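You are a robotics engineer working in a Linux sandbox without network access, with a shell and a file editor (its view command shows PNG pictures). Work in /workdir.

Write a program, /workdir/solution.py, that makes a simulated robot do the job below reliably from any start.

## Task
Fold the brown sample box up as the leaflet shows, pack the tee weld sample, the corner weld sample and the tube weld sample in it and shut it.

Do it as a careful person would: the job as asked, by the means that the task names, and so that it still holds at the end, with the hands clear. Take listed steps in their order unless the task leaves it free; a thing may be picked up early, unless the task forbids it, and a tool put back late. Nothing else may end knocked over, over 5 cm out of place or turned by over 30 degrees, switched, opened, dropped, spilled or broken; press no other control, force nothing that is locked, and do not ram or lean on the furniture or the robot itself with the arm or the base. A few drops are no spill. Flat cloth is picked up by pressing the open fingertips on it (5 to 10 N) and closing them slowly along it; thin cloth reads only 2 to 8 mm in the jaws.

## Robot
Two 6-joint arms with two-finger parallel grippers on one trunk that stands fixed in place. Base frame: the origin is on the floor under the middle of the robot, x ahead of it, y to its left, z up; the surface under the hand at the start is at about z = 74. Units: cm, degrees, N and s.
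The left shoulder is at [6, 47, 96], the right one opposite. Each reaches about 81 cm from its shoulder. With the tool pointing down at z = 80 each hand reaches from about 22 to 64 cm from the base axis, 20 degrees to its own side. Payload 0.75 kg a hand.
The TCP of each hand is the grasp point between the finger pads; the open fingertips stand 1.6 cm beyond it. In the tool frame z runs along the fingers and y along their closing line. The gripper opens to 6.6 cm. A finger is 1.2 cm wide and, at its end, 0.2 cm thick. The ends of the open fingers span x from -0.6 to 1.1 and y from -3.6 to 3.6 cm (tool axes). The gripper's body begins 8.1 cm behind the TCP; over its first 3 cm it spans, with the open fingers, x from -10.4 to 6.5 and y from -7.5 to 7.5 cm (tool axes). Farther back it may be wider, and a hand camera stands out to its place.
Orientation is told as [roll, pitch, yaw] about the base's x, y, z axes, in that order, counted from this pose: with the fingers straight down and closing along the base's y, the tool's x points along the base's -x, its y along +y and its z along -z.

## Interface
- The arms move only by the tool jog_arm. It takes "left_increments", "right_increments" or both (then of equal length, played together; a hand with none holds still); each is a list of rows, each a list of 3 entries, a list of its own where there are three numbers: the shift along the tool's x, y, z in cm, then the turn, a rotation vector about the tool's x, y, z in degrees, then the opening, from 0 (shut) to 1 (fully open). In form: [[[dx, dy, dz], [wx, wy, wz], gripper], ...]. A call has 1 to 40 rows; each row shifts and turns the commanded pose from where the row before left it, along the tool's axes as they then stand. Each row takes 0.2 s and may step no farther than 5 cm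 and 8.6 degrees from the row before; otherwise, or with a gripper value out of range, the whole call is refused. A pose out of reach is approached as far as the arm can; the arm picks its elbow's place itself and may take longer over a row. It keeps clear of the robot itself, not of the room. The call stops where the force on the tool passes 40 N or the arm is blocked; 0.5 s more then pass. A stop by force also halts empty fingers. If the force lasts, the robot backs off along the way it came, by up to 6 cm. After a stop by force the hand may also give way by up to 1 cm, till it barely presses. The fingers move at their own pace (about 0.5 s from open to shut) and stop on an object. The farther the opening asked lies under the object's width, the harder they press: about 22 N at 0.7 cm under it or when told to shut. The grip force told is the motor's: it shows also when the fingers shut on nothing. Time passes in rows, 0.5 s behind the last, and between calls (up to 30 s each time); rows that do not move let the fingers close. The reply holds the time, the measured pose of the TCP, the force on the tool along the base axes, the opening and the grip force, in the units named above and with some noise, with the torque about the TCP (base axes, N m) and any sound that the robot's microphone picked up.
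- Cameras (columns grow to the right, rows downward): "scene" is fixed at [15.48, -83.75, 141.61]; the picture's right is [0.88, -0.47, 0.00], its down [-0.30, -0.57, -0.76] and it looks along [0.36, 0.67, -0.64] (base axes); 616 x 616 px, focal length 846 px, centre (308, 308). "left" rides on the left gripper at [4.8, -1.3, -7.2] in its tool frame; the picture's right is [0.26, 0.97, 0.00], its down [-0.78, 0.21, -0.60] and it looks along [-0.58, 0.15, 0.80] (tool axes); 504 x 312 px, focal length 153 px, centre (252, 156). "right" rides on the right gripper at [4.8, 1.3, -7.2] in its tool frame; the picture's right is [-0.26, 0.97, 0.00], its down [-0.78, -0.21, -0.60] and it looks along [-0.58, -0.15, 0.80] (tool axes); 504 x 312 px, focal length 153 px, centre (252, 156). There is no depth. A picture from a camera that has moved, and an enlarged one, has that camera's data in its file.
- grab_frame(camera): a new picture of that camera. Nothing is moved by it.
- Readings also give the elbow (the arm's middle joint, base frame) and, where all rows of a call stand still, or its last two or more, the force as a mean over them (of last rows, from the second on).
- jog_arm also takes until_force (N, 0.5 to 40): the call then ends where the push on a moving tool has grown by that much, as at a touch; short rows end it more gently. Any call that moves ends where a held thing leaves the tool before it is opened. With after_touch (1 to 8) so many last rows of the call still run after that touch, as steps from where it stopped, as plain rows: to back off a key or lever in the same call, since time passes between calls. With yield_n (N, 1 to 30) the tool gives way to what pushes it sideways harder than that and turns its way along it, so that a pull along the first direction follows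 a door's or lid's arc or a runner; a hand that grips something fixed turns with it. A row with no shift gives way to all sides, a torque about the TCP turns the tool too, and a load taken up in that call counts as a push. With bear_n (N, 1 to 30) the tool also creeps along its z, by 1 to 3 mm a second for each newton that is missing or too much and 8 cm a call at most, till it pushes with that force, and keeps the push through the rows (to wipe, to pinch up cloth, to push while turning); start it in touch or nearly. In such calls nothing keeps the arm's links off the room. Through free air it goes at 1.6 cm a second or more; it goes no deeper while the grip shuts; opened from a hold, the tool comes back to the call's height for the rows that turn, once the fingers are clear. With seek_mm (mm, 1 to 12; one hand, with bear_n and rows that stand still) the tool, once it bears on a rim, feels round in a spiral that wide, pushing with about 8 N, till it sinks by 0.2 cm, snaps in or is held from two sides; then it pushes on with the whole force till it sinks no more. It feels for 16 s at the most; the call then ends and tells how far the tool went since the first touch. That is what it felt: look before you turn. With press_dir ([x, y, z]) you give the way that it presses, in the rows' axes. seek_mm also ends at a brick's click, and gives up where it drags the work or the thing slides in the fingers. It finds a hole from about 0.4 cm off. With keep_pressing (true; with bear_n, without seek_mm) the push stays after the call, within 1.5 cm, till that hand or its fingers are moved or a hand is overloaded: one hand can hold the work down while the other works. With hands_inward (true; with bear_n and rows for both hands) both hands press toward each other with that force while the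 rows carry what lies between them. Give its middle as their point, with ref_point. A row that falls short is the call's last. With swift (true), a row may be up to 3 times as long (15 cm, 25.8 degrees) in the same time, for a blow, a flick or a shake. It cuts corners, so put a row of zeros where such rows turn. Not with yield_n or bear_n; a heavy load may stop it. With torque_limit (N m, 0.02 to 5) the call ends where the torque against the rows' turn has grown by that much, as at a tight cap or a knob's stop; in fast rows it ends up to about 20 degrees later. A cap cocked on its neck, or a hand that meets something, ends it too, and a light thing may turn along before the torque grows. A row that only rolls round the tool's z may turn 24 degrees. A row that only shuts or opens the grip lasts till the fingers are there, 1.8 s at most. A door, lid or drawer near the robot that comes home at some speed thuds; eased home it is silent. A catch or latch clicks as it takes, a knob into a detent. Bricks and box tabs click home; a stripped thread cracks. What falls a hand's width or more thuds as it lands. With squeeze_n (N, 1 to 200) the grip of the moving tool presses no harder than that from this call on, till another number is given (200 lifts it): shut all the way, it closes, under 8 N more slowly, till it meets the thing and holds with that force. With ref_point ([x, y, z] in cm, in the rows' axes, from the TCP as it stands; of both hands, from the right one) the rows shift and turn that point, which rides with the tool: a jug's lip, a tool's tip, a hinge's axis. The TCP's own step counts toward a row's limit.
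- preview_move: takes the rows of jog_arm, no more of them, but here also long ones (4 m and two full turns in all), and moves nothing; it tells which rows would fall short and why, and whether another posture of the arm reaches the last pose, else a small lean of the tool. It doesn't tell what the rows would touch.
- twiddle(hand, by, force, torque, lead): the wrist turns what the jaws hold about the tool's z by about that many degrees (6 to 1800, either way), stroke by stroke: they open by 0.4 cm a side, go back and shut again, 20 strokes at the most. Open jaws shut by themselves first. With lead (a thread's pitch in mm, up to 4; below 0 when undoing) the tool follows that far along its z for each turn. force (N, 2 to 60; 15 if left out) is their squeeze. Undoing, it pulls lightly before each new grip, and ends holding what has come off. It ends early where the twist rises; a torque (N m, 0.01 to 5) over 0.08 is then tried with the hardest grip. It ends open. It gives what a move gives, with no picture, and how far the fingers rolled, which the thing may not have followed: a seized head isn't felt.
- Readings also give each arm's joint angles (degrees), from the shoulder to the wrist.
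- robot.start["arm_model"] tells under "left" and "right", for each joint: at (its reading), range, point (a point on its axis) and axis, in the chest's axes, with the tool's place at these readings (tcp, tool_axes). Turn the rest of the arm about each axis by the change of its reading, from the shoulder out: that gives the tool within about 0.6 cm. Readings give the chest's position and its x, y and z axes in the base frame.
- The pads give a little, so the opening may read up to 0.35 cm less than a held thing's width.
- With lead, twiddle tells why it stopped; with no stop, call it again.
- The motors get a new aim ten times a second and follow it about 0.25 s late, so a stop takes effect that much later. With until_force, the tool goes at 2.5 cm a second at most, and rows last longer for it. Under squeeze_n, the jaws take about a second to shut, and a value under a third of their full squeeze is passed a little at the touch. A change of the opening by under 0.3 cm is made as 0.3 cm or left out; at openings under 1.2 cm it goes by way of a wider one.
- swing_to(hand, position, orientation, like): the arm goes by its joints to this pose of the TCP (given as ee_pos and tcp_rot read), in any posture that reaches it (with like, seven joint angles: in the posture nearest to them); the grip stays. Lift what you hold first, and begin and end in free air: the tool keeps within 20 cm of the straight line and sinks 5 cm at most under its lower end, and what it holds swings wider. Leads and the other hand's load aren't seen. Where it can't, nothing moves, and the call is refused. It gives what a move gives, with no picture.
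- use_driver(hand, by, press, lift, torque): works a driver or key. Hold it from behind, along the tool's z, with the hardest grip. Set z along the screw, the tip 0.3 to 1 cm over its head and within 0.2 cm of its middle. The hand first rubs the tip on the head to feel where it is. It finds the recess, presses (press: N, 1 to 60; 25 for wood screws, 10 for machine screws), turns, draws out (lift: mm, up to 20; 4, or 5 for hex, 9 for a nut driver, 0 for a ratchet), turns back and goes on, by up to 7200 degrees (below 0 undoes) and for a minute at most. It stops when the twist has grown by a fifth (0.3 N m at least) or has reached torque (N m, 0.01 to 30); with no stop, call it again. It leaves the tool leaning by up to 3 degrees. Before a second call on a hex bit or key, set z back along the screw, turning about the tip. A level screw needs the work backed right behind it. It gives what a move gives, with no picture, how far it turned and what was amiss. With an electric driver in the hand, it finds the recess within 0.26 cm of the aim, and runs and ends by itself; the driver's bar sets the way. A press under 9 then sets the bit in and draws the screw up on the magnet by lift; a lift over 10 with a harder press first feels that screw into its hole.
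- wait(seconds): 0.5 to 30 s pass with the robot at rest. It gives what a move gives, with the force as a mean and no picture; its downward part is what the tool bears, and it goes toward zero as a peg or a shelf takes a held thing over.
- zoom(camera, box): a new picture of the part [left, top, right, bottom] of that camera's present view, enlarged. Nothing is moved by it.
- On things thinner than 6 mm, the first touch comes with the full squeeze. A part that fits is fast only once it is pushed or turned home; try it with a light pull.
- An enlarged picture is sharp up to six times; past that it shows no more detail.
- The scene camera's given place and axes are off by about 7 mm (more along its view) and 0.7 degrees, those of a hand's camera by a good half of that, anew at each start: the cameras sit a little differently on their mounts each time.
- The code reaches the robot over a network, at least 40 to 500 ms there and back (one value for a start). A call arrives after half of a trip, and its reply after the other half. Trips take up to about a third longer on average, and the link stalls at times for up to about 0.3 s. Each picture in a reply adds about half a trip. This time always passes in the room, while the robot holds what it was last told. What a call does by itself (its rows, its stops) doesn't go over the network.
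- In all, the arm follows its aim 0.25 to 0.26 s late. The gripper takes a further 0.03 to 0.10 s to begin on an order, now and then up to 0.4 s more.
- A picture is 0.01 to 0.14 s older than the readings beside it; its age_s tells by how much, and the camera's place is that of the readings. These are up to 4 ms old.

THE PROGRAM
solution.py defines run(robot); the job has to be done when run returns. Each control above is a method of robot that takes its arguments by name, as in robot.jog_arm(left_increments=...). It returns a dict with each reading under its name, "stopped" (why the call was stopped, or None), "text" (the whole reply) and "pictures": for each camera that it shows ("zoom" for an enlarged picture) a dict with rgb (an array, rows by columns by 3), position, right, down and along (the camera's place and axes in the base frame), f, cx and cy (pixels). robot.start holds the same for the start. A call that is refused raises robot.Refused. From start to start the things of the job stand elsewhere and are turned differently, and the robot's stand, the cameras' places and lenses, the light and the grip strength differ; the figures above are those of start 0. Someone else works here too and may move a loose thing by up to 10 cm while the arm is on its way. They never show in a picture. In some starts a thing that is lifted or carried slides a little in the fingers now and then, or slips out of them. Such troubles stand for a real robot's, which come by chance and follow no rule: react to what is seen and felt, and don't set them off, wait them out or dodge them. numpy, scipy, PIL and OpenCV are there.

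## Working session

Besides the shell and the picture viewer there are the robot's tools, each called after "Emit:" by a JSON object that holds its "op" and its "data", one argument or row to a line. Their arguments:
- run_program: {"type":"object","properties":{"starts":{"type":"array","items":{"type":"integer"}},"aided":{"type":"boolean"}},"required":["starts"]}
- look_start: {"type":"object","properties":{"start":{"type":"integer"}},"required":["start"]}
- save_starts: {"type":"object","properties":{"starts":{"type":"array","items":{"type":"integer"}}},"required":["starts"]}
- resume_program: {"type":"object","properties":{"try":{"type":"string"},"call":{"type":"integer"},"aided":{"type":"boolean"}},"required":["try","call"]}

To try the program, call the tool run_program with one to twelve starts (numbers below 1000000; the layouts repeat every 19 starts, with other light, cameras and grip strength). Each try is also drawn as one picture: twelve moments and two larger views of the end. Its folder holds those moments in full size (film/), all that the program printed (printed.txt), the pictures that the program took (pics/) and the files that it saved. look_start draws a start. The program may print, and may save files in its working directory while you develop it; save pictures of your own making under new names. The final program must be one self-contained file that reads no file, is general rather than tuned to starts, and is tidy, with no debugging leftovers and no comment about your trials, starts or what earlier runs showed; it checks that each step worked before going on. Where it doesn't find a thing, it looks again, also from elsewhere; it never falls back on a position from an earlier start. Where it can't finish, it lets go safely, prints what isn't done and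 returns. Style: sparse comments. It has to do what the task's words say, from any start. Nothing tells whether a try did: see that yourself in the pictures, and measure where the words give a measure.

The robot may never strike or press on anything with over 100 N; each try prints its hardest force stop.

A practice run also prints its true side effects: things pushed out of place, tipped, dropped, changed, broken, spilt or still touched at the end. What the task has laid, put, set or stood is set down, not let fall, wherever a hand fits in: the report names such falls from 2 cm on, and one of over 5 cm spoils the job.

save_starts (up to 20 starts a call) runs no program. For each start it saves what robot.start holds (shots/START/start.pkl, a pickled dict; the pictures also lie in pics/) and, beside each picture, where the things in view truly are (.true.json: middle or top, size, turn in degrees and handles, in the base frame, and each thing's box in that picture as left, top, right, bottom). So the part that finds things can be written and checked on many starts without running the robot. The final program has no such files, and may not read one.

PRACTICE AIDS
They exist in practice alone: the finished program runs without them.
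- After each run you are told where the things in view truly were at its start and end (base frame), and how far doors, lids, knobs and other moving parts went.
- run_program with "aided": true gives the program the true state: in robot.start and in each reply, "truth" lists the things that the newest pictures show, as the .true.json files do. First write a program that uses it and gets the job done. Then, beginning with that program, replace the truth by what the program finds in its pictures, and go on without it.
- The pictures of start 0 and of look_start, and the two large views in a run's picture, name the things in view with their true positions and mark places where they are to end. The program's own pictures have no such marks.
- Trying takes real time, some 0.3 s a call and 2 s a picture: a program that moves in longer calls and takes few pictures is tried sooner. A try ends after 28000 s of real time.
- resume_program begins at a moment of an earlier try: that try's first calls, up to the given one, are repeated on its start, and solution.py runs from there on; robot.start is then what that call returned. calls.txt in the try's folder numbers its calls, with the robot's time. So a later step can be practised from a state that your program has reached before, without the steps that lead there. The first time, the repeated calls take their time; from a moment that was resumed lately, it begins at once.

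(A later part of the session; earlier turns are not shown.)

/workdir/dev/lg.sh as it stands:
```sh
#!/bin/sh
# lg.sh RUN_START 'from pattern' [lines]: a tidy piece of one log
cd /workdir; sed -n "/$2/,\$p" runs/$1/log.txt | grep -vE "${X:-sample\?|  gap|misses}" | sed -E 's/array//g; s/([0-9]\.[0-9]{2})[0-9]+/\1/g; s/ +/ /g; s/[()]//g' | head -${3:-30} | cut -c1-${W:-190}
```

```bash
cd /workdir; sed -n '/def roll_way/,/def drag_way/p' src_v5/f_fold.py; for s in 45 47 49; do echo "== $s"; X='look|sample|  gap|misses|share|drag|place' W=200 dev/lg.sh 095_start$s 'STEP lock the front' 200 | sed '/CHECKPOINT fold_front/,$d' | sed -E 's/(lbe|rbe|rfe)=[0-9/-]+ //g; s/ err.*//; s/STOP ([0-9]+) stopped in row/STOP \1/; s/\[ [0-9. -]*\]$//' | cut -c1-120; done
```

```text
    def roll_way(self, plane):
        """One finger leads the inner wall over; the other stands behind the front wall and keeps it just short of upright."""
        f, t, i = (self.box.angles[k] for k in ('front', 'top', 'inner'))
        way = []
        for front, top, inner, at, lean, slack, push in (
                (f - 10, t, i, 2.7, 32, 1.5, (0, 0)), (70, max(t, 8), max(i, 4), 2.7, 32, 1.5, (-0.7, 0)),
                (90, max(t, 25), max(i, 10), 2.8, 30, 1.5, (-1.5, -0.5)), (91, max(t, 45), max(i, 10), 2.9, 30, 1.2, (-1.2, -1)),
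                (89, 60, max(i, 10), 2.7, 28, 1.5, (-0.5, -2.5)), (85, 74, max(i, 10), 2.5, 25, 1.2, (0.5, -3.5)),
                (85, 88, max(i, 14), 2.3, 18, 1, (0.5, -4)), (86, 90, max(i, 30), 2.5, 10, 0.8, (0.5, -4)),
                (87, 90, 48, 2.9, 2, 0.7, (0.5, -4)), (88, 90, 55, 3.4, -4, 0.5, (0.5, -3))):
            a = front + top + inner
            u, z = (HEIGHT * bearing(front) + 0.68 * bearing(front + top) + at * bearing(a) + HALF_CARD * bearing(a - 90))[:2]
            gap = (HALF_CARD - u * sin(front) + z * cos(front)) / sin(front + lean) + slack + (4.2 - z) * max(cos(front + lean), 0)
            way.append(plane.finger(u, z + HALF_CARD, lean, np.clip(gap, 0, SPAN), push, outer=False))
        return ([(way[0][0] + vec(0, -1.5, z), *way[0][1:]) for z in (5, 0)] + way
                + [plane.finger(u, z + plane.floor, -4, gap, push, outer=False)
                   for u, z, gap, push in ((-2.85, 0.5, 3.6, (0, -3)), (-0.85, 0.7, 0.9, (-1.5, 0)), (-0.85, 0.7, 0.9, (0, -30)))])

    def roll_front(self):
        """Rolls the front wall over the ears, pinches it and presses the tabs into their slots."""
        hand, plane = self.set_up(*self.front_plan(self.roll_way))
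        way = self.roll_way(plane)[:-1]
        self.doubts = [FRONT_STANCES]
        self.go(**{hand: way[1:3]}, free=True)
        self.go(**{hand: way[3:8]}, step=0.5, spin=4)
        peek(self, 'over')
        self.go(**{hand: way[8:-1]}, step=0.5, spin=4)
        for _ in range(3):
            high = self.tip(hand)[2] - way[-2][0][2]
            peek(self, 'down', high)
            if high < 0.25:
                break
            if high > 2:
                raise Trouble('the inner wall does not go down')
            self.go(**{hand: (self.box.local(self.rig[hand].goal[0]) - UP * min(high, 0.6),)}, step=0.3)
        self.rig.heard = ''
        self.go(**{hand: [way[-1], (None, None, 0)]}, step=0.15, rest=1)
        peek(self, 'closed', self.rig[hand].gap)
        for force in (20, 28, 30, 30):
            if self.rig.heard.count('click') < 2:
                self.go(**{hand: (None, None, None, (0, 0, -force))}, rest=5)
        p = self.tip(hand)
        self.go(**{hand: [(p, None, None, NO_PUSH), (None, None, 0.5), (p + UP * 7,)]})
        if 'click' in self.rig.heard:
            self.box, self.locked, self.doubts = self.box.bent(TRAY), list(TRAY), []
        else:
            self.rig.wait(8)
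        self.relook()

    def drag_way(self, place, hand, spot, facing):
== 45
STEP lock the front wall 0
 snap #294 t=437 up [-0.07 -0.01 -0.1 ] ls=95/92 rs=94/92 lfe=96/108 fw=44/92 wt=0/22 iw=0/12 
 snap #296 t=439 over [-0.09 0.06 -0.03] ls=95/92 rs=94/92 lfe=96/109 fw=44/92 wt=0/77 iw=0/11 
TROUBLE lock the front wall TEST ABORT
 snap #297 t=439 ls=95/92 rs=94/92 lfe=96/109 fw=44/92 wt=0/77 iw=0/11 
STEP lock the front wall 1
 snap #349 t=498 up [0.07 0.15 0.34] ls=95/92 rs=98/92 lfe=97/92 fw=49/87 wt=37/50 iw=8/2 
 snap #351 t=500 over [0.08 0.22 1.39] ls=95/92 rs=98/92 lfe=97/114 fw=49/92 wt=37/63 iw=8/4 
 snap #353 t=502 half [0.07 0.51 1.78] 0.29 ls=95/92 rs=98/92 lfe=97/114 fw=49/92 wt=37/87 iw=8/8 
 snap #355 t=504 down [0.08 0.54 2.44] 0.34 ls=95/92 rs=98/92 lfe=97/114 fw=49/92 wt=37/88 iw=8/8 
TROUBLE lock the front wall the inner wall does not go down
 snap #356 t=504 ls=95/92 rs=98/92 lfe=97/114 fw=49/92 wt=37/88 iw=8/8 
STEP lock the front wall 2
 snap #534 t=679 up [0.24 0.02 0.18] ls=97/92 rs=90/92 lfe=95/92 fw=49/91 wt=39/50 iw=17/1 
 snap #536 t=681 over [0.28 0.09 0. ] ls=97/92 rs=90/92 lfe=95/92 fw=49/81 wt=39/93 iw=17/7 
 snap #538 t=684 half [0.28 0.39 0.03] 0.02 ls=97/92 rs=90/92 lfe=95/90 fw=49/88 wt=39/99 iw=17/41 
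 snap #540 t=686 down [0.25 0.66 0.32] 0.15 ls=97/92 rs=90/92 lfe=95/90 fw=49/88 wt=39/98 iw=17/58 
 snap #542 t=687 closed 1.89 ls=97/92 rs=90/92 lfe=95/90 fw=49/88 wt=39/97 iw=17/59 
 STOP 544 4 right hand: the force on the tool passed its limit at 43 N the readings are from after the stop; th
TROUBLE lock the front wall a hand was stopped: stopped in row 4 right hand: the force on the tool passed its limit at 4
 snap #545 t=692 ls=97/92 rs=90/92 lfe=95/90 fw=49/88 wt=39/96 iw=17/62 
STEP lock the front wall 3
 snap #569 t=723 up [-0.4 -0.04 0.03] ls=94/92 rs=97/92 lfe=95 fw=60/91 wt=31/56 iw=59/37 
 snap #571 t=726 over [-0.17 0.03 -0.12] ls=94/92 rs=97/92 lfe=95 fw=60/82 wt=31/72 iw=59/42 
 snap #573 t=728 half [-0.29 0.18 -0.61] -0.15 ls=94/92 rs=97/92 lfe=95 fw=60/88 wt=31/93 iw=59/55 
 snap #575 t=730 down [-0.28 0.43 0.03] 0.17 ls=94/92 rs=97/92 lfe=95 fw=60/89 wt=31/93 iw=59/65 
 snap #577 t=732 closed 1.76 ls=94/92 rs=97/92 lfe=95 fw=60/91 wt=31/83 iw=59/78 
 STOP 580 3 right hand: the force on the tool passed its limit at 40 N the readings are from after the stop; th
TROUBLE lock the front wall a hand was stopped: stopped in row 3 right hand: the force on the tool passed its limit at 4
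 snap #581 t=738 ls=94/92 rs=97/92 lfe=95 fw=60/91 wt=31/78 iw=59/85 
STEP lock the front wall 4
 snap #605 t=772 up [-0.34 -0.11 0.1 ] ls=94/92 rs=97/92 lfe=95 fw=55/91 wt=26/56 iw=70/57 
 snap #607 t=775 over [-0.24 -0.22 -0.39] ls=94/92 rs=97/92 lfe=95 fw=55/79 wt=26/64 iw=70/63 
 snap #609 t=777 half [-0.44 -0.01 -0.7 ] 0.1 ls=94/92 rs=97/92 lfe=95 fw=55/86 wt=26/76 iw=70/74 
 snap #611 t=780 down [-0.41 0.08 0.15] -0.18 ls=94/92 rs=97/91 lfe=95 fw=55/89 wt=26/75 iw=70/92 
 snap #613 t=782 closed 1.32 ls=94/92 rs=97/91 lfe=95 fw=55/91 wt=26/70 iw=70/100 
 SOUND heard: click, click
== 47
STEP lock the front wall 0
 snap #515 t=803 up [ 0.43 -0.46 -0.01] ls=95/92 rs=97/90 lfe=92/100 fw=48/91 wt=0/21 iw=0/12 
 snap #517 t=806 over [ 0.39 0. -0.02] ls=95/92 rs=97/90 lfe=92/102 fw=48/91 wt=0/79 iw=0/11 
 snap #519 t=809 half [0.49 0.16 0.14] 0.08 ls=95/92 rs=97/91 lfe=92/94 fw=48/91 wt=0/99 iw=0/30 
 snap #521 t=811 down [0.54 0.29 0.36] 0.18 ls=95/92 rs=97/91 lfe=92/93 fw=48/91 wt=0/98 iw=0/54 
 snap #523 t=812 closed 1.92 ls=95/92 rs=97/91 lfe=92/92 fw=48/91 wt=0/97 iw=0/56 
 STOP 525 5 right hand: the force on the tool passed its limit at 44 N the readings are from after the stop; th
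TROUBLE lock the front wall a hand was stopped: stopped in row 5 right hand: the force on the tool passed its limit at 4
 snap #526 t=818 ls=95/92 rs=97/91 lfe=92/90 fw=48/90 wt=0/97 iw=0/57 
STEP lock the front wall 1
TROUBLE lock the front wall the hands cannot get at the box
 snap #542 t=840 ls=97/92 rs=96/91 lfe=91/88 fw=48/52 wt=69/56 iw=21/33 
 snap #744 t=1071 ls=97/92 rs=92/90 lfe=90 fw=51/50 wt=62/56 iw=24/33 
STEP lock the front wall 3
 snap #768 t=1109 up [-0.23 -0.34 -0.21] ls=93/92 rs=93/91 lfe=90 fw=49/91 wt=64/56 iw=27/33 bw=0/1 
 snap #770 t=1112 over [-0.05 -0.2 -0.28] ls=93/92 rs=93/91 lfe=90 fw=49/88 wt=64/73 iw=27/39 
 snap #772 t=1115 half [ 0.37 -0.13 -0.49] 0.02 ls=93/92 rs=93/91 lfe=90 fw=49/91 wt=64/94 iw=27/48 
 snap #774 t=1117 down [0.39 0.04 0.1 ] 0.28 ls=93/92 rs=93/91 lfe=90 fw=49/91 wt=64/97 iw=27/56 
 snap #776 t=1119 closed 1.95 ls=93/92 rs=93/91 lfe=90 fw=49/91 wt=64/93 iw=27/62 
 STOP 778 6 right hand: the force on the tool passed its limit at 44 N the readings are from after the stop; th
TROUBLE lock the front wall a hand was stopped: stopped in row 6 right hand: the force on the tool passed its limit at 4
 snap #779 t=1124 ls=93/92 rs=93/91 lfe=90 fw=49/91 wt=64/91 iw=27/66 
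STEP lock the front wall 4
 snap #803 t=1160 up [ 0.24 -0.09 0. ] ls=95/92 rs=91/91 lfe=88/90 fw=53/91 wt=68/56 iw=30/47 
 snap #805 t=1163 over [ 0.25 -0.19 -0.3 ] ls=95/92 rs=91/91 lfe=88/89 fw=53/79 wt=68/70 iw=30/57 
 snap #807 t=1166 half [ 0.44 0.06 -0.62] -0.07 ls=95/92 rs=91/91 lfe=88/89 fw=53/86 wt=68/79 iw=30/71 
 snap #809 t=1168 down [ 0.43 0.27 -0.1 ] 0.0 ls=95/92 rs=91/91 lfe=88/90 fw=53/90 wt=68/72 iw=30/95 
 snap #811 t=1169 closed 0.9 ls=95/92 rs=91/91 lfe=88/90 fw=53/91 wt=68/70 iw=30/110 
 SOUND heard: click, click
== 49
STEP lock the front wall 0
 snap #295 t=441 up [-0.22 -0.08 -0. ] ls=94/92 rs=96/92 lfe=84/103 fw=52/91 wt=0/21 iw=0/12 
 snap #297 t=443 over [-0.27 0.07 0.09] ls=94/92 rs=96/92 lfe=84/104 fw=52/91 wt=0/72 iw=0/12 
 snap #299 t=446 half [-0.23 0.38 0.37] 0.24 ls=94/92 rs=96/92 lfe=84/97 fw=52/91 wt=0/96 iw=0/24 
 STOP 300 4 right hand: the held thing left the tool; the commanded pose is now the measured one
 snap #302 t=450 down [-0.15 0.19 1. ] -0.14 ls=94/92 rs=96/92 lfe=84/93 fw=52/91 wt=0/99 iw=0/48 
 snap #304 t=451 closed 1.45 ls=94/92 rs=96/92 lfe=84/93 fw=52/91 wt=0/98 iw=0/55 
 STOP 306 4 right hand: the force on the tool passed its limit at 40 N the readings are from after the stop; th
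TROUBLE lock the front wall a hand was stopped: stopped in row 4 right hand: the force on the tool passed its limit at 4
 snap #307 t=456 ls=94/92 rs=96/92 lfe=84/93 fw=52/91 wt=0/98 iw=0/55 
STEP lock the front wall 1
 snap #345 t=501 up [-0.01 0.11 0.12] ls=95/92 rs=96/92 lfe=84/90 fw=50/91 wt=62/57 iw=26/30 
 snap #347 t=504 over [ 0.15 0.03 -0.22] ls=95/92 rs=96/92 lfe=84/89 fw=50/84 wt=62/77 iw=26/35 
 snap #349 t=506 half [-0.07 0.35 -0.45] 0.04 ls=95/92 rs=96/92 lfe=84/90 fw=50/88 wt=62/97 iw=26/46 
 snap #351 t=508 down [-0.06 0.51 0.2 ] 0.11 ls=95/92 rs=96/92 lfe=84/90 fw=50/88 wt=62/96 iw=26/60 
 snap #353 t=510 closed 1.68 ls=95/92 rs=96/92 lfe=84/90 fw=50/91 wt=62/84 iw=26/75 bw=0/1 
 STOP 355 4 right hand: the force on the tool passed its limit at 42 N the readings are from after the stop; th
TROUBLE lock the front wall a hand was stopped: stopped in row 4 right hand: the force on the tool passed its limit at 4
 snap #356 t=514 ls=95/92 rs=96/92 lfe=84/90 fw=50/91 wt=62/76 iw=26/90 
STEP lock the front wall 2
 snap #380 t=547 up [0.89 0.73 0.51] ls=96/92 rs=96/92 lfe=83/90 fw=51/89 wt=67/57 iw=47/60 bw=0/1 
 snap #382 t=550 over [0.59 0.56 0.02] ls=96/90 rs=96/92 lfe=83/88 fw=51/76 wt=67/62 iw=47/64 bw=0/1 
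 STOP 383 5 right hand: the held thing left the tool; the commanded pose is now the measured one
 snap #385 t=554 half [ 0.5 0.48 -0.59] -0.15 ls=96/89 rs=96/92 lfe=83/89 fw=51/87 wt=67/71 iw=47/85 
 snap #387 t=556 down [ 0.32 0.46 -0.19] 0.04 ls=96/91 rs=96/92 lfe=83/90 fw=51/88 wt=67/76 iw=47/93 
 snap #389 t=562 closed 0.87 ls=96/91 rs=96/92 lfe=83/90 fw=51/90 wt=67/70 iw=47/110 
 SOUND heard: click, click
```

```bash
cd /workdir; for d in runs/094_start* runs/090_start*; do echo "== $d $(tail -1 $d/log.txt | cut -c1-30)"; sed -n '/STEP lock the front/,/CHECKPOINT fold_front/p' $d/log.txt | grep -E 'snap|SOUND|TROUBLE' | head -7 | sed -E 's/(lbe|rbe|rfe)=[0-9/-]+ //g; s/ err.*//; s/  snap #[0-9]+ t=[0-9]+//; s/\[ *[0-9. -]*\]$//; s/ +/ /g; s/=[0-9-]+\//=/g' | cut -c1-100; done 2>&1 | head -110
```

```text
== runs/094_start104 DONE #566 t=926
 over ls=92 rs=92 lfe=98 fw=89 wt=64 iw=12 
 down 0.03 ls=92 rs=92 lfe=89 fw=87 wt=95 iw=37 
 closed 0.88 ls=92 rs=92 lfe=90 fw=90 wt=70 iw=110 
 SOUND heard: click, click
== runs/094_start105   snap #359 t=649  ls=95/91 rs
== runs/094_start107 DONE #574 t=872
 over ls=90 rs=86 lfe=94 fw=85 wt=73 iw=11 
 down -0.1 ls=90 rs=90 lfe=89 fw=86 wt=84 iw=54 
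 closed 0.84 ls=90 rs=88 lfe=90 fw=90 wt=68 iw=112 bw=1 
 flat ls=90 rs=88 lfe=91 fw=90 wt=77 iw=103 
 over ls=92 rs=92 lfe=91 fw=89 wt=76 iw=102 
 down -0.37 ls=92 rs=91 lfe=91 fw=89 wt=76 iw=102 
 closed 0.88 ls=90 rs=88 lfe=91 fw=91 wt=77 iw=104 
== runs/094_start20   snap #472 t=747  ls=92/90 rs
 over ls=90 rs=90 lfe=92 fw=87 wt=68 iw=11 
 down 2.38 ls=91 rs=92 lfe=92 fw=85 wt=90 iw=25 
TROUBLE lock the front wall the inner wall does not go down
 ls=91 rs=92 lfe=92 fw=85 wt=90 iw=25 
 flat ls=91 rs=90 lfe=89 fw=87 wt=12 iw=3 
 over ls=91 rs=90 lfe=89 fw=80 wt=78 iw=15 
TROUBLE lock the front wall a hand was stopped: stopped in row 10 (right hand): the force on the too
== runs/094_start24   snap #467 t=777  ls=93/92 rs
 over ls=92 rs=92 lfe=94 fw=89 wt=69 iw=11 
 down -0.3 ls=92 rs=92 lfe=89 fw=87 wt=96 iw=33 
 closed 3.39 ls=92 rs=92 lfe=89 fw=84 wt=81 iw=52 
 flat ls=92 rs=92 lfe=90 fw=90 wt=-6 iw=15 
 over ls=92 rs=92 lfe=89 fw=58 wt=70 iw=53 
 down 3.27 ls=92 rs=92 lfe=90 fw=70 wt=74 iw=46 
TROUBLE lock the front wall the inner wall does not go down
== runs/094_start26   snap #518 t=715  bw=39 lw=10
 over ls=88 rs=88 lfe=92 fw=91 wt=64 iw=11 
 down -0.05 ls=90 rs=92 lfe=90 fw=88 wt=97 iw=37 
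 closed 0.84 ls=89 rs=89 lfe=90 fw=90 wt=70 iw=110 bw=1 
 SOUND heard: click, click
== runs/094_start29   snap #712 t=1025  ls=95/92 r
 over ls=92 rs=89 lfe=92 fw=84 wt=73 iw=12 
 down 2.48 ls=92 rs=92 lfe=92 fw=84 wt=84 iw=33 
TROUBLE lock the front wall the inner wall does not go down
 ls=92 rs=92 lfe=92 fw=84 wt=83 iw=35 
 flat ls=92 rs=89 lfe=90 fw=87 wt=2 iw=8 
 over ls=92 rs=89 lfe=90 fw=49 wt=29 iw=26 
 down -0.36 ls=92 rs=89 lfe=90 fw=74 wt=29 iw=26 
== runs/094_start35 DONE #499 t=755
 over ls=91 rs=90 lfe=93 fw=84 wt=77 iw=11 
 down -0.16 ls=92 rs=92 lfe=89 fw=87 wt=88 iw=53 
 closed 0.84 ls=91 rs=90 lfe=90 fw=90 wt=70 iw=110 
 SOUND heard: click, click
== runs/094_start36 DONE #504 t=787
 over ls=92 rs=92 lfe=99 fw=91 wt=61 iw=11 
 down 0.14 ls=92 rs=92 lfe=94 fw=91 wt=99 iw=38 
 closed 0.85 ls=92 rs=92 lfe=90 fw=90 wt=70 iw=110 
 SOUND heard: click, click
== runs/094_start37   snap #378 t=520  ls=88/82 rs
== runs/090_start24   snap #513 t=856  ls=93/91 rs
 over ls=73 rs=74 lfe=131 fw=99 wt=47 iw=12 
TROUBLE lock the front wall a hand was stopped: stopped in row 9 (right hand): the force on the tool
 ls=73 rs=74 lfe=135 fw=100 wt=55 iw=15 
 over ls=91 rs=90 lfe=94 fw=91 wt=61 iw=12 
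 down 0.08 ls=91 rs=91 lfe=94 fw=91 wt=98 iw=37 
 closed 1.48 ls=91 rs=90 lfe=90 fw=89 wt=73 iw=98 bw=3 
 flat ls=91 rs=90 lfe=90 fw=90 wt=-8 iw=17 
== runs/090_start26   snap #312 t=437  ls=89/83 rs
== runs/090_start29   snap #207 t=324  ls=1/0 rs=8
== runs/090_start30 DONE #475 t=722
 over ls=89 rs=85 lfe=92 fw=89 wt=61 iw=12 
 down 0.14 ls=92 rs=92 lfe=91 fw=88 wt=98 iw=40 
 closed 0.84 ls=92 rs=92 lfe=90 fw=90 wt=71 iw=110 bw=2 
 SOUND heard: click, click
== runs/090_start32 DONE #569 t=869
 over ls=87 rs=84 lfe=103 fw=91 wt=62 iw=12 
 down 0.05 ls=92 rs=92 lfe=92 fw=89 wt=98 iw=42 
 closed 0.86 ls=92 rs=90 lfe=90 fw=90 wt=70 iw=110 
 SOUND heard: click, click
== runs/090_start33 DONE #576 t=903
 over ls=81 rs=84 lfe=102 fw=92 wt=61 iw=11 
 down 0.03 ls=91 rs=92 lfe=93 fw=90 wt=98 iw=38 
 closed 0.86 ls=91 rs=88 lfe=90 fw=90 wt=70 iw=110 bw=2 
 SOUND heard: click, click
== runs/090_start34 DONE #589 t=1084
 over ls=91 rs=87 lfe=99 fw=91 wt=64 iw=11 
 down 0.04 ls=92 rs=92 lfe=91 fw=88 wt=98 iw=38 
 closed 0.84 ls=92 rs=92 lfe=90 fw=90 wt=69 iw=111 
 SOUND heard: click, click
== runs/090_start35   snap #195 t=257  [ 37.3  -4.
== runs/090_start36   snap #415 t=648  ls=92/41 rs
 over ls=77 rs=80 lfe=111 fw=94 wt=54 iw=12 
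 down 3.35 ls=82 rs=82 lfe=113 fw=93 wt=54 iw=40 
TROUBLE lock the front wall the inner wall does not go down
 ls=83 rs=83 lfe=113 fw=93 wt=54 iw=41 
TROUBLE in recovery a hand was stopped: stopped in row 2 (right hand): the force on the tool passed 
 flat ls=86 rs=86 lfe=100 fw=89 wt=1 iw=7 
 over ls=89 rs=90 lfe=100 fw=77 wt=51 iw=45 
== runs/090_start37   snap #765 t=956  ls=93/91 rs
 over ls=73 rs=77 lfe=118 fw=96 wt=51 iw=12 
 down 3.79 ls=77 rs=76 lfe=123 fw=96 wt=48 iw=33 
TROUBLE lock the front wall the inner wall does not go down
 ls=77 rs=76 lfe=123 fw=96 wt=48 iw=33 
 flat ls=78 rs=78 lfe=90 fw=88 wt=5 iw=5 
 over ls=92 rs=89 lfe=95 fw=91 wt=28 iw=16 
TROUBLE lock the front wall a hand was stopped: stopped in row 10 (right hand): the force on the too
```

```bash
cd /workdir; X='sample|  gap' W=250 dev/lg.sh 095_start45 'snap #356' 75 | sed -E 's/(lbe|rbe|rfe|lfe|ls|rs)=[0-9/-]+ //g' | cut -c1-130 | head -64; grep place runs/095_start45/log.txt | head
```

```text
 snap #356 t=504 fw=49/92 wt=37/88 iw=8/8 [ 43.3 2.5 -47.8] err[ 1.1 -0. -0.8]
 look #362 t=513 526/6 fw=56/53 wt=33/51 iw=12/2 [ 46.1 4.7 -43.1] err[ 1.1 -0.4 -0.1]
drag {'left': [-0., 3.]} [ 45.26 3.66 -44.08]
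 look #366 t=518 354/0 fw=55/53 wt=36/51 iw=15/2 [ 46.1 4.7 -43.3] err[ 1.1 -0.4 -0.3]
 misses [1.17 0.9 0. ]
 misses [1.13 0.97 0. ]
 misses [0.42 0.72 0. ]
 look #376 t=529 379/1 fw=53/52 wt=38/50 iw=17/1 [ 46.8 5.4 -43.5] err[ 1. -0.5 -0.5]
drag {'left': [-0., 3.]} [ 45.71 4.12 -44.32]
 look #380 t=531 370/2 fw=51/52 wt=39/50 iw=17/1 [ 46.8 5.5 -43.5] err[ 1. -0.4 -0.5]
 misses [0.57 0.81 0. ]
 misses [1.25 0.69 0. ]
 misses [0.81 0.78 0. ]
 look #390 t=542 344/0 fw=50/50 wt=39/50 iw=17/1 [ 46.1 4.2 -43.9] err[ 1. -0.4 -0.9]
drag {'left': [-0., 3.]} [ 45.25 3.32 -44.63]
 look #394 t=544 344/0 fw=50/50 wt=39/50 iw=17/1 [ 46.2 4.3 -43.9] err[ 1.1 -0.3 -0.9]
 misses [1.27 0.87 0. ]
 misses [1.11 1.1 0. ]
 misses [0.66 0.98 0. ]
 look #404 t=554 343/0 fw=50/50 wt=39/50 iw=17/1 [ 45.7 3.9 -44.5] err[ 1. -0.4 -0.5]
drag {'left': [0., 3.]} [ 44.62 2.7 -45.27]
 look #408 t=556 343/0 fw=49/50 wt=39/50 iw=17/1 [ 45.8 3.9 -44.5] err[ 1.1 -0.4 -0.5]
 misses [1.37 0.76 0. ]
 misses [1.65 1.43 0. ]
 misses [0.1 0.66 0. ]
 look #418 t=567 353/1 fw=49/50 wt=39/50 iw=17/1 [ 45.8 3.9 -44.9] err[ 1.1 -0.3 -0.9]
drag {'left': [ 0., 12.]} [ 44.66 2.68 -45.45]
 look #422 t=569 390/1 fw=49 wt=39 iw=17/1 [ 45.8 3.9 -44.9] err[ 1.1 -0.3 -0.9]
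 misses [1.42 1.15 0. ]
 misses [1.1 1.42 0. ]
 misses [0.12 0.64 0. ]
 look #432 t=580 381/0 fw=49 wt=39 iw=17/1 [ 45.4 3.5 -44.6] err[ 1.1 -0.4 -0.6]
drag {'left': [ 0., 12.]} [ 44.45 2.52 -45.28]
 look #436 t=582 376/1 fw=49 wt=39 iw=17/1 [ 45.4 3.6 -44.5] err[ 1.1 -0.3 -0.5]
 misses [1.26 1.12 0. ]
 misses [1.09 1.38 0. ]
 misses [0.3 0.77 0. ]
 look #446 t=593 370/0 fw=50 wt=38 iw=17/1 [ 45.1 3.1 -44.4] err[ 1. -0.4 -0.4]
drag {'left': [ 0., 12.]} [ 44.32 2.32 -45.2 ]
 look #450 t=595 363/0 fw=49 wt=38 iw=16/1 [ 45.1 3.1 -44.3] err[ 1. -0.4 -0.3]
 misses [1.14 0.84 0. ]
 misses [0.96 1.17 0. ]
 misses [0.78 1.23 0. ]
 look #460 t=606 374/0 fw=51 wt=38 iw=16/1 [ 44.7 2.2 -44.1] err[ 1. -0.3 -1.1]
drag {'left': [-0., 12.]} [ 44.12 1.85 -45.05]
 look #464 t=608 379/0 fw=50/50 wt=37 iw=15/1 [ 44.8 2.2 -44. ] err[ 1.1 -0.3 -1. ]
 misses [1.22 1.02 0. ]
 misses [1.13 1.2 0. ]
 misses [0.45 1.03 0. ]
 look #474 t=619 370/0 fw=51 wt=37 iw=15/1 [ 44.9 2.4 -43.7] err[ 1. -0.3 -0.7]
drag {'left': [ 0., 12.]} [ 44.45 2.09 -44.49]
 look #478 t=620 356/1 fw=52 wt=36 iw=15/1 [ 44.9 2.4 -43.7] err[ 1. -0.3 -0.7]
 misses [1.27 1.11 0. ]
 misses [0.98 1.38 0. ]
 misses [0.32 0.75 0. ]
 look #488 t=632 375/1 fw=51 wt=36 iw=14/1 [ 45. 2.5 -43.2] err[ 1.1 -0.4 -1.2]
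drag {'left': [ 0., 12.]} [ 44.49 2.18 -44.11]
 look #492 t=633 374/1 fw=52 wt=35 iw=14/1 [ 45. 2.5 -43.1] err[ 1.1 -0.4 -1.1]
 misses [1.16 1.07 0. ]
 misses [0.96 1.28 0. ]
 misses [ 0.52 0.89 -0. ]
 look #502 t=644 386/0 fw=52 wt=35 iw=14/1 [ 45.1 2.3 -42.7] err[ 1. -0.4 -0.7]
drag {'left': [ 0., 12.]} [ 43.67 1.34 -42.67]
 look #506 t=646 373/0 fw=51 wt=35 iw=14/1 [ 45.2 2.4 -42.6] err[ 1.1 -0.3 -0.6]
place ears ((1.520842576250045), array([ 39.,  -8., -42.]))
place front ((1.4567787834523003), array([ 43.5,   1.5, -52. ]))
place roll ((1.7), array([ 43.5,   1.5, -46. ]))
place back ((1.6419211274309475), array([ 38.,   0., -36.]))
place leaves ((1.601012196745224), array([ 34. ,  -7.5, -42. ]))
place lid ((2.0), array([ 35.,  -1., -33.]))
```

```bash
cd /workdir; cat src/b_arm.py
```

```text
# ---------------------------------------------------------------- arms

DOWN = np.diag([-1., 1., -1.])
UPPER, UPPER_BEND, FORE, WRIST = 30.59, 11.23, 30.0, 19.98
TIP = vec(0.45, 0, 1.61)
SPAN = 6.6
FRICTION = vec(0.28, 0.7, 0.55, 0.1, 0.13, 0.24)
STIFFNESS = vec(43, 265, 227, 10, 37, 10.4)
LIMITS = np.array([[-170, 170], [-100, 68], [25, 174], [-170, 170], [12, 123], [-171, 171]])
FINGER_BALLS = np.array([(0, 0, -1.2, 0.8), (-0.1, 0.2, -3.2, 1.5), (-0.4, 0.6, -6.2, 2.7)])
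RAIL_BALLS = np.array([(-0.7, 6, -10, 2.6), (-0.7, 2.4, -10, 2.9)])
HAND_BALLS = np.r_[FINGER_BALLS, FINGER_BALLS * [1, -1, 1, 1], RAIL_BALLS, RAIL_BALLS * [1, -1, 1, 1],
                   [(-0.7, 0, -13.4, 3.3), (4.3, 0, -9, 2.1), (-8.7, 0, -13.2, 3.2), (-4.5, 0, -14.5, 2.3), (-0.45, 0, -17, 3.6), (-0.45, 0, -21.6, 3.6)]]
JAW_SHIFTS = np.outer(np.repeat([1, -1, 0], [3, 3, 10]), (0, SPAN / 2, 0))


class Arm:
    """Kinematics and state of one arm. Poses are those of the middle of the fingertips."""

    def __init__(self, name, reading):
        self.name = name
        self.side = 1 if name == 'left' else -1
        self.shoulder = np.add(reading['chest position'], reading['arm_model'][name]['point'][1])
        self.offset, self.mount, self.drift = np.zeros((3, 6))
        self.read(reading)
        picture, (p, R) = reading['pictures'][name], self.told
        self.camera = ((picture['position'] - p) @ R - TIP, R.T @ np.stack([picture[k] for k in ('right', 'down', 'along')], 1))
        self.grip = min(1., self.gap / SPAN)
        self.resume()

    def read(self, r):
        a, s = r[self.name + '_joint angles'], -self.side
        rough = vec(s * a[0], a[1], a[3], s * a[4], a[5], s * a[6])
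        R = Rotation.from_euler('xyz', r[self.name + '_tcp_rot'], degrees=True).as_matrix() @ DOWN
        self.told = (vec(*r[self.name + '_ee_pos']), R)
        fine = self.ik(self.told[0] + R @ TIP, R, rough)
        self.q = fine if fine is not None and np.abs(fine - rough).max() < 0.4 else rough
        self.gap = r[self.name + '_finger_gap']
        self.force = vec(*r[self.name + '_wrist_force'])

    def chain(self, q):
        q = np.moveaxis(q, -1, 0)
        A = rz(q[0])
        elbow = self.shoulder + (A @ ry(q[1] + UPPER_BEND))[..., 2] * UPPER
        F = A @ ry(q[1] + q[2] - 90)
        return elbow, elbow + F[..., 0] * FORE, F @ rx(q[3]) @ ry(q[4]) @ rx(q[5]) @ ry(90)

    def fk(self, q):
        _, wrist, R = self.chain(q)
        return wrist + R @ (TIP + [0, 0, WRIST]), R

    def pose(self):
        return self.fk(self.q + self.offset)

    def solve(self, p, R):
        """The joint angles for poses, with the wrist bent the usual way; NaN where out of reach."""
        d = p - R @ (TIP + [0, 0, WRIST]) - self.shoulder
        far = np.where((length(d) > 8) & (length(d) < UPPER + FORE - 0.002), length(d), np.nan)
        waist = np.degrees(np.arctan2(d[..., 1], d[..., 0]))
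        upper = np.degrees(np.arctan2(length(d[..., :2]), d[..., 2]) - np.arccos((UPPER**2 + far**2 - FORE**2) / (2 * UPPER * far)))
        bend = 180 - np.degrees(np.arccos((UPPER**2 + FORE**2 - far**2) / (2 * UPPER * FORE)))
        M = (rz(waist) @ ry(upper + bend - 90)).swapaxes(-1, -2) @ R @ ry(-90)
        wrist = np.arctan2(M[..., 1, 0], -M[..., 2, 0]), np.arccos(M[..., 0, 0].clip(-1, 1)), np.arctan2(M[..., 0, 1], M[..., 0, 2])
        return np.stack([waist, upper - UPPER_BEND, bend + UPPER_BEND, *np.degrees(wrist)], -1)

    def ik(self, p, R, near):
        """The joint angles for a pose that lie nearest to the given ones, or None."""
        q = self.solve(p, R)
        options = [near + wrap(o - near) for o in (q, q * [1, 1, 1, 1, -1, 1] + [0, 0, 0, 180, 0, 180])]
        return None if np.isnan(q).any() else min(options, key=lambda o: np.abs(o - near).sum())

    def ease(self, q):
        """How many degrees postures stay away from the joints' ends and from a stretched arm or wrist."""
        return np.nan_to_num(np.minimum(q - LIMITS[:, 0], LIMITS[:, 1] - q).min(-1), nan=-99)

    def balls(self, q, grip):
        elbow, wrist, R = (a[..., None, :] if i < 2 else a for i, a in enumerate(self.chain(q)))
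        hand = HAND_BALLS[:, :3] + np.multiply.outer(grip, JAW_SHIFTS) + TIP + [0, 0, WRIST]
        centres = np.concatenate([wrist + hand @ R.swapaxes(-1, -2), wrist + (elbow - wrist) * vec(0.25, 0.5, 0.75, 1)[:, None]], -2)
        return np.concatenate([centres, np.ones_like(centres[..., :1]) * np.r_[HAND_BALLS[:, 3], [4.5] * 4][:, None]], -1)

    def commanded(self, q, push):
        bend = self.give(q, push) * (length(push) > 4)[..., None] if push.any() else 0
        return q - self.offset + bend + [0, -1, -0.5, 0, 0, 0]

    def bodies(self, q, grip, push=np.zeros(3)):
        """The arm's balls where it truly is, and where its command puts it for the robot's own guard."""
        return np.stack([self.balls(q, grip), self.balls(self.commanded(q, push), grip)], -3)

    def give(self, q, push):
        """How far the joints yield when the fingertips push with this force."""
        tips = self.fk(q[..., None, :] + 0.01 * np.eye(7, 6))[0]
        levers = (tips[..., :6, :] - tips[..., 6:, :]) / np.radians(0.01) / 100
        return np.degrees((levers * push[..., None, :]).sum(-1) / STIFFNESS)

    def trail(self, q):
        """How far the command has to lead the joints, for their weight and for their friction on the present heading."""
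        elbow, wrist, R = self.chain(q)
        load = (1.5 * (elbow - self.shoulder) + wrist - elbow + 5 * R[:, 2]) @ rz(q[0])[:, 0] / 40 - 1.37
        sag = vec(0, -1.15 - 0.7 * load, -0.45, np.cross(R[:, 2], UP) @ (wrist - elbow) / 21, 0, 0)
        return sag + self.drift + (FRICTION + vec(0, 0.5 * load, 0, 0, 0, 0)) * self.heading

    def orders(self, path, gently=False):
        """The poses to command for a path, with the joints' sag, friction and give made up for."""
        q, out = self.q, []
        for p, R, grip, push in path:
            want = self.ik(p, R, q + self.offset)
            bend = self.give(want, push) if push.any() else np.zeros(6)
            want = want - self.offset
            drive = want - q + (bend - self.bend) * (np.abs(want - q) < 0.03) * ((FRICTION < 0.3) | (np.linalg.norm(push) > 8))
            swing = 0.25 if gently else 2
            self.heading = np.clip(self.heading + np.clip(drive / 0.06, -swing, swing), -1, 1)
            q, self.bend, self.push, self.goal, self.grip = want, bend, push, (p, R), grip
            P, Q = self.fk(q + bend + self.trail(q))
            out.append((P - Q @ TIP, Q, grip))
        return out

    def rows(self, orders):
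        out = []
        for P, Q, grip in orders:
            p, R = self.cmd
            out.append([(R.T @ (P - p)).tolist(), turn_of(R.T @ Q).tolist(), float(grip)])
            self.cmd = (P, Q)
        return out

    def resume(self):
        self.cmd, self.goal, self.heading = self.told, self.pose(), np.zeros(6)
        self.push, self.bend = np.zeros(3), np.zeros(6)

    def lag(self):
        q = self.ik(self.cmd[0] + self.cmd[1] @ TIP, self.cmd[1], self.q)
        return np.zeros(6) if q is None else q - self.q

    def learn_sag(self, before):
        moved = (np.abs(self.q - before) > 1.0) & (np.abs(self.heading) > 0.99)
        self.drift = self.drift + 0.4 * moved * np.clip(self.lag() - self.trail(self.q), -1, 1)


class Rig:
    def __init__(self, robot):
        self.robot = robot
        self.arms = {h: Arm(h, robot.start) for h in HANDS}
        self.reply, self.heard, self.carrying, self.adrift = robot.start, '', None, False

    def __getitem__(self, hand):
        return self.arms[hand]

    def take(self, reply):
        self.reply = reply
        self.heard += ' '.join(re.findall(r'heard:(.*)', reply['text']))
        for arm in self.arms.values():
            arm.read(reply)

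    def move(self, ways, step=1.5, spin=6., free=False, rest=0, **options):
        """Moves the hands together through their waypoints (p, R, opening, push); None keeps a value."""
        last = {h: (*self[h].goal, self[h].grip, self[h].push) for h in ways}
        paths = {h: [] for h in ways}
        for k in range(max(map(len, ways.values()))):
            ends, n = {}, 1
            for h, way in ways.items():
                point = tuple(way[k]) if k < len(way) else ()
                ends[h] = [old if new is None else new for old, new in zip(last[h], (point + (None,) * 4))]
                n = max(n, int(np.ceil(max(np.linalg.norm(ends[h][0] - last[h][0]) / step,
                                           np.linalg.norm(turn_of(last[h][1].T @ ends[h][1])) / spin,
                                           np.linalg.norm(ends[h][3] - last[h][3]) / 3))))
            for h, (P, Q, G, F) in ends.items():
                p, R, g, f = last[h]
                w = turn_of(R.T @ Q)
                paths[h] += [(p + (P - p) * t, R @ turn(w * t), g + (G - g) * t, f + (F - f) * t)
                             for t in np.arange(1, n + 1) / n]
                last[h] = (P, Q, G, F)
        return self.play({h: path + path[-1:] * rest for h, path in paths.items()}, free, **options)

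    def play(self, paths, free=False, gently=False, **options):
        before = {h: self[h].q for h in paths}
        if any(np.isnan(self[h].solve(*map(np.array, list(zip(*path))[:2]))).any() for h, path in paths.items()):
            raise Trouble('a hand cannot reach that far')
        orders = {h: self[h].orders(path, gently) for h, path in paths.items()}
        while any(orders.values()):
            standing = {h: (*self[h].cmd, self[h].grip) for h in HANDS}
            try:
                self.take(self.robot.jog_arm(**{h + '_increments': self[h].rows(todo[:40]) for h, todo in orders.items()}, **options))
            except self.robot.Refused as refusal:
                for h in HANDS:
                    self[h].cmd, self[h].goal = standing[h][:2], self[h].pose()
                raise Trouble('a move was refused: %s' % refusal)
            stop = self.reply['stopped']
            if stop and 'left the tool' in stop and not self.carrying:
                orders = self.catch_up(orders, standing, int(re.search(r'row (\d+)', stop).group(1)) - 1)
            elif stop or 'out of reach' in self.reply['text']:
                for arm in self.arms.values():
                    arm.resume()
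                self.adrift = not stop
                raise Trouble('a hand was stopped: %s' % (stop or 'out of reach'))
            else:
                orders = {h: todo[40:] for h, todo in orders.items()}
        for h in paths if free else ():
            self[h].learn_sag(before[h])

    def catch_up(self, orders, standing, done):
        """The orders left after a stop, which has set both commands to the measured poses."""
        count = len(next(iter(orders.values()))) - done
        rest = {h: orders[h][done:] if h in orders else [standing[h]] * count for h in HANDS}
        for h, todo in rest.items():
            (p, R), (P, Q, grip) = self[h].told, todo[0]
            self[h].cmd = (p, R)
            todo[:0] = [(p + (P - p) * t, R @ turn(turn_of(R.T @ Q) * t), grip) for t in (0.25, 0.5, 0.75)]
        return rest

    def restate(self):
        """Gives the commanded poses anew, which are not known after a move has fallen short."""
        for h, arm in self.arms.items():
            turned = Rotation.from_matrix(arm.cmd[1] @ DOWN).as_euler('xyz', degrees=True)
            try:
                self.take(self.robot.swing_to(hand=h, position=arm.cmd[0].tolist(), orientation=turned.tolist(), like=list(self.reply[h + '_joint angles'])))
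            except self.robot.Refused:
                return
        self.adrift = False

    def wait(self, seconds):
        self.take(self.robot.wait(seconds=seconds))
```

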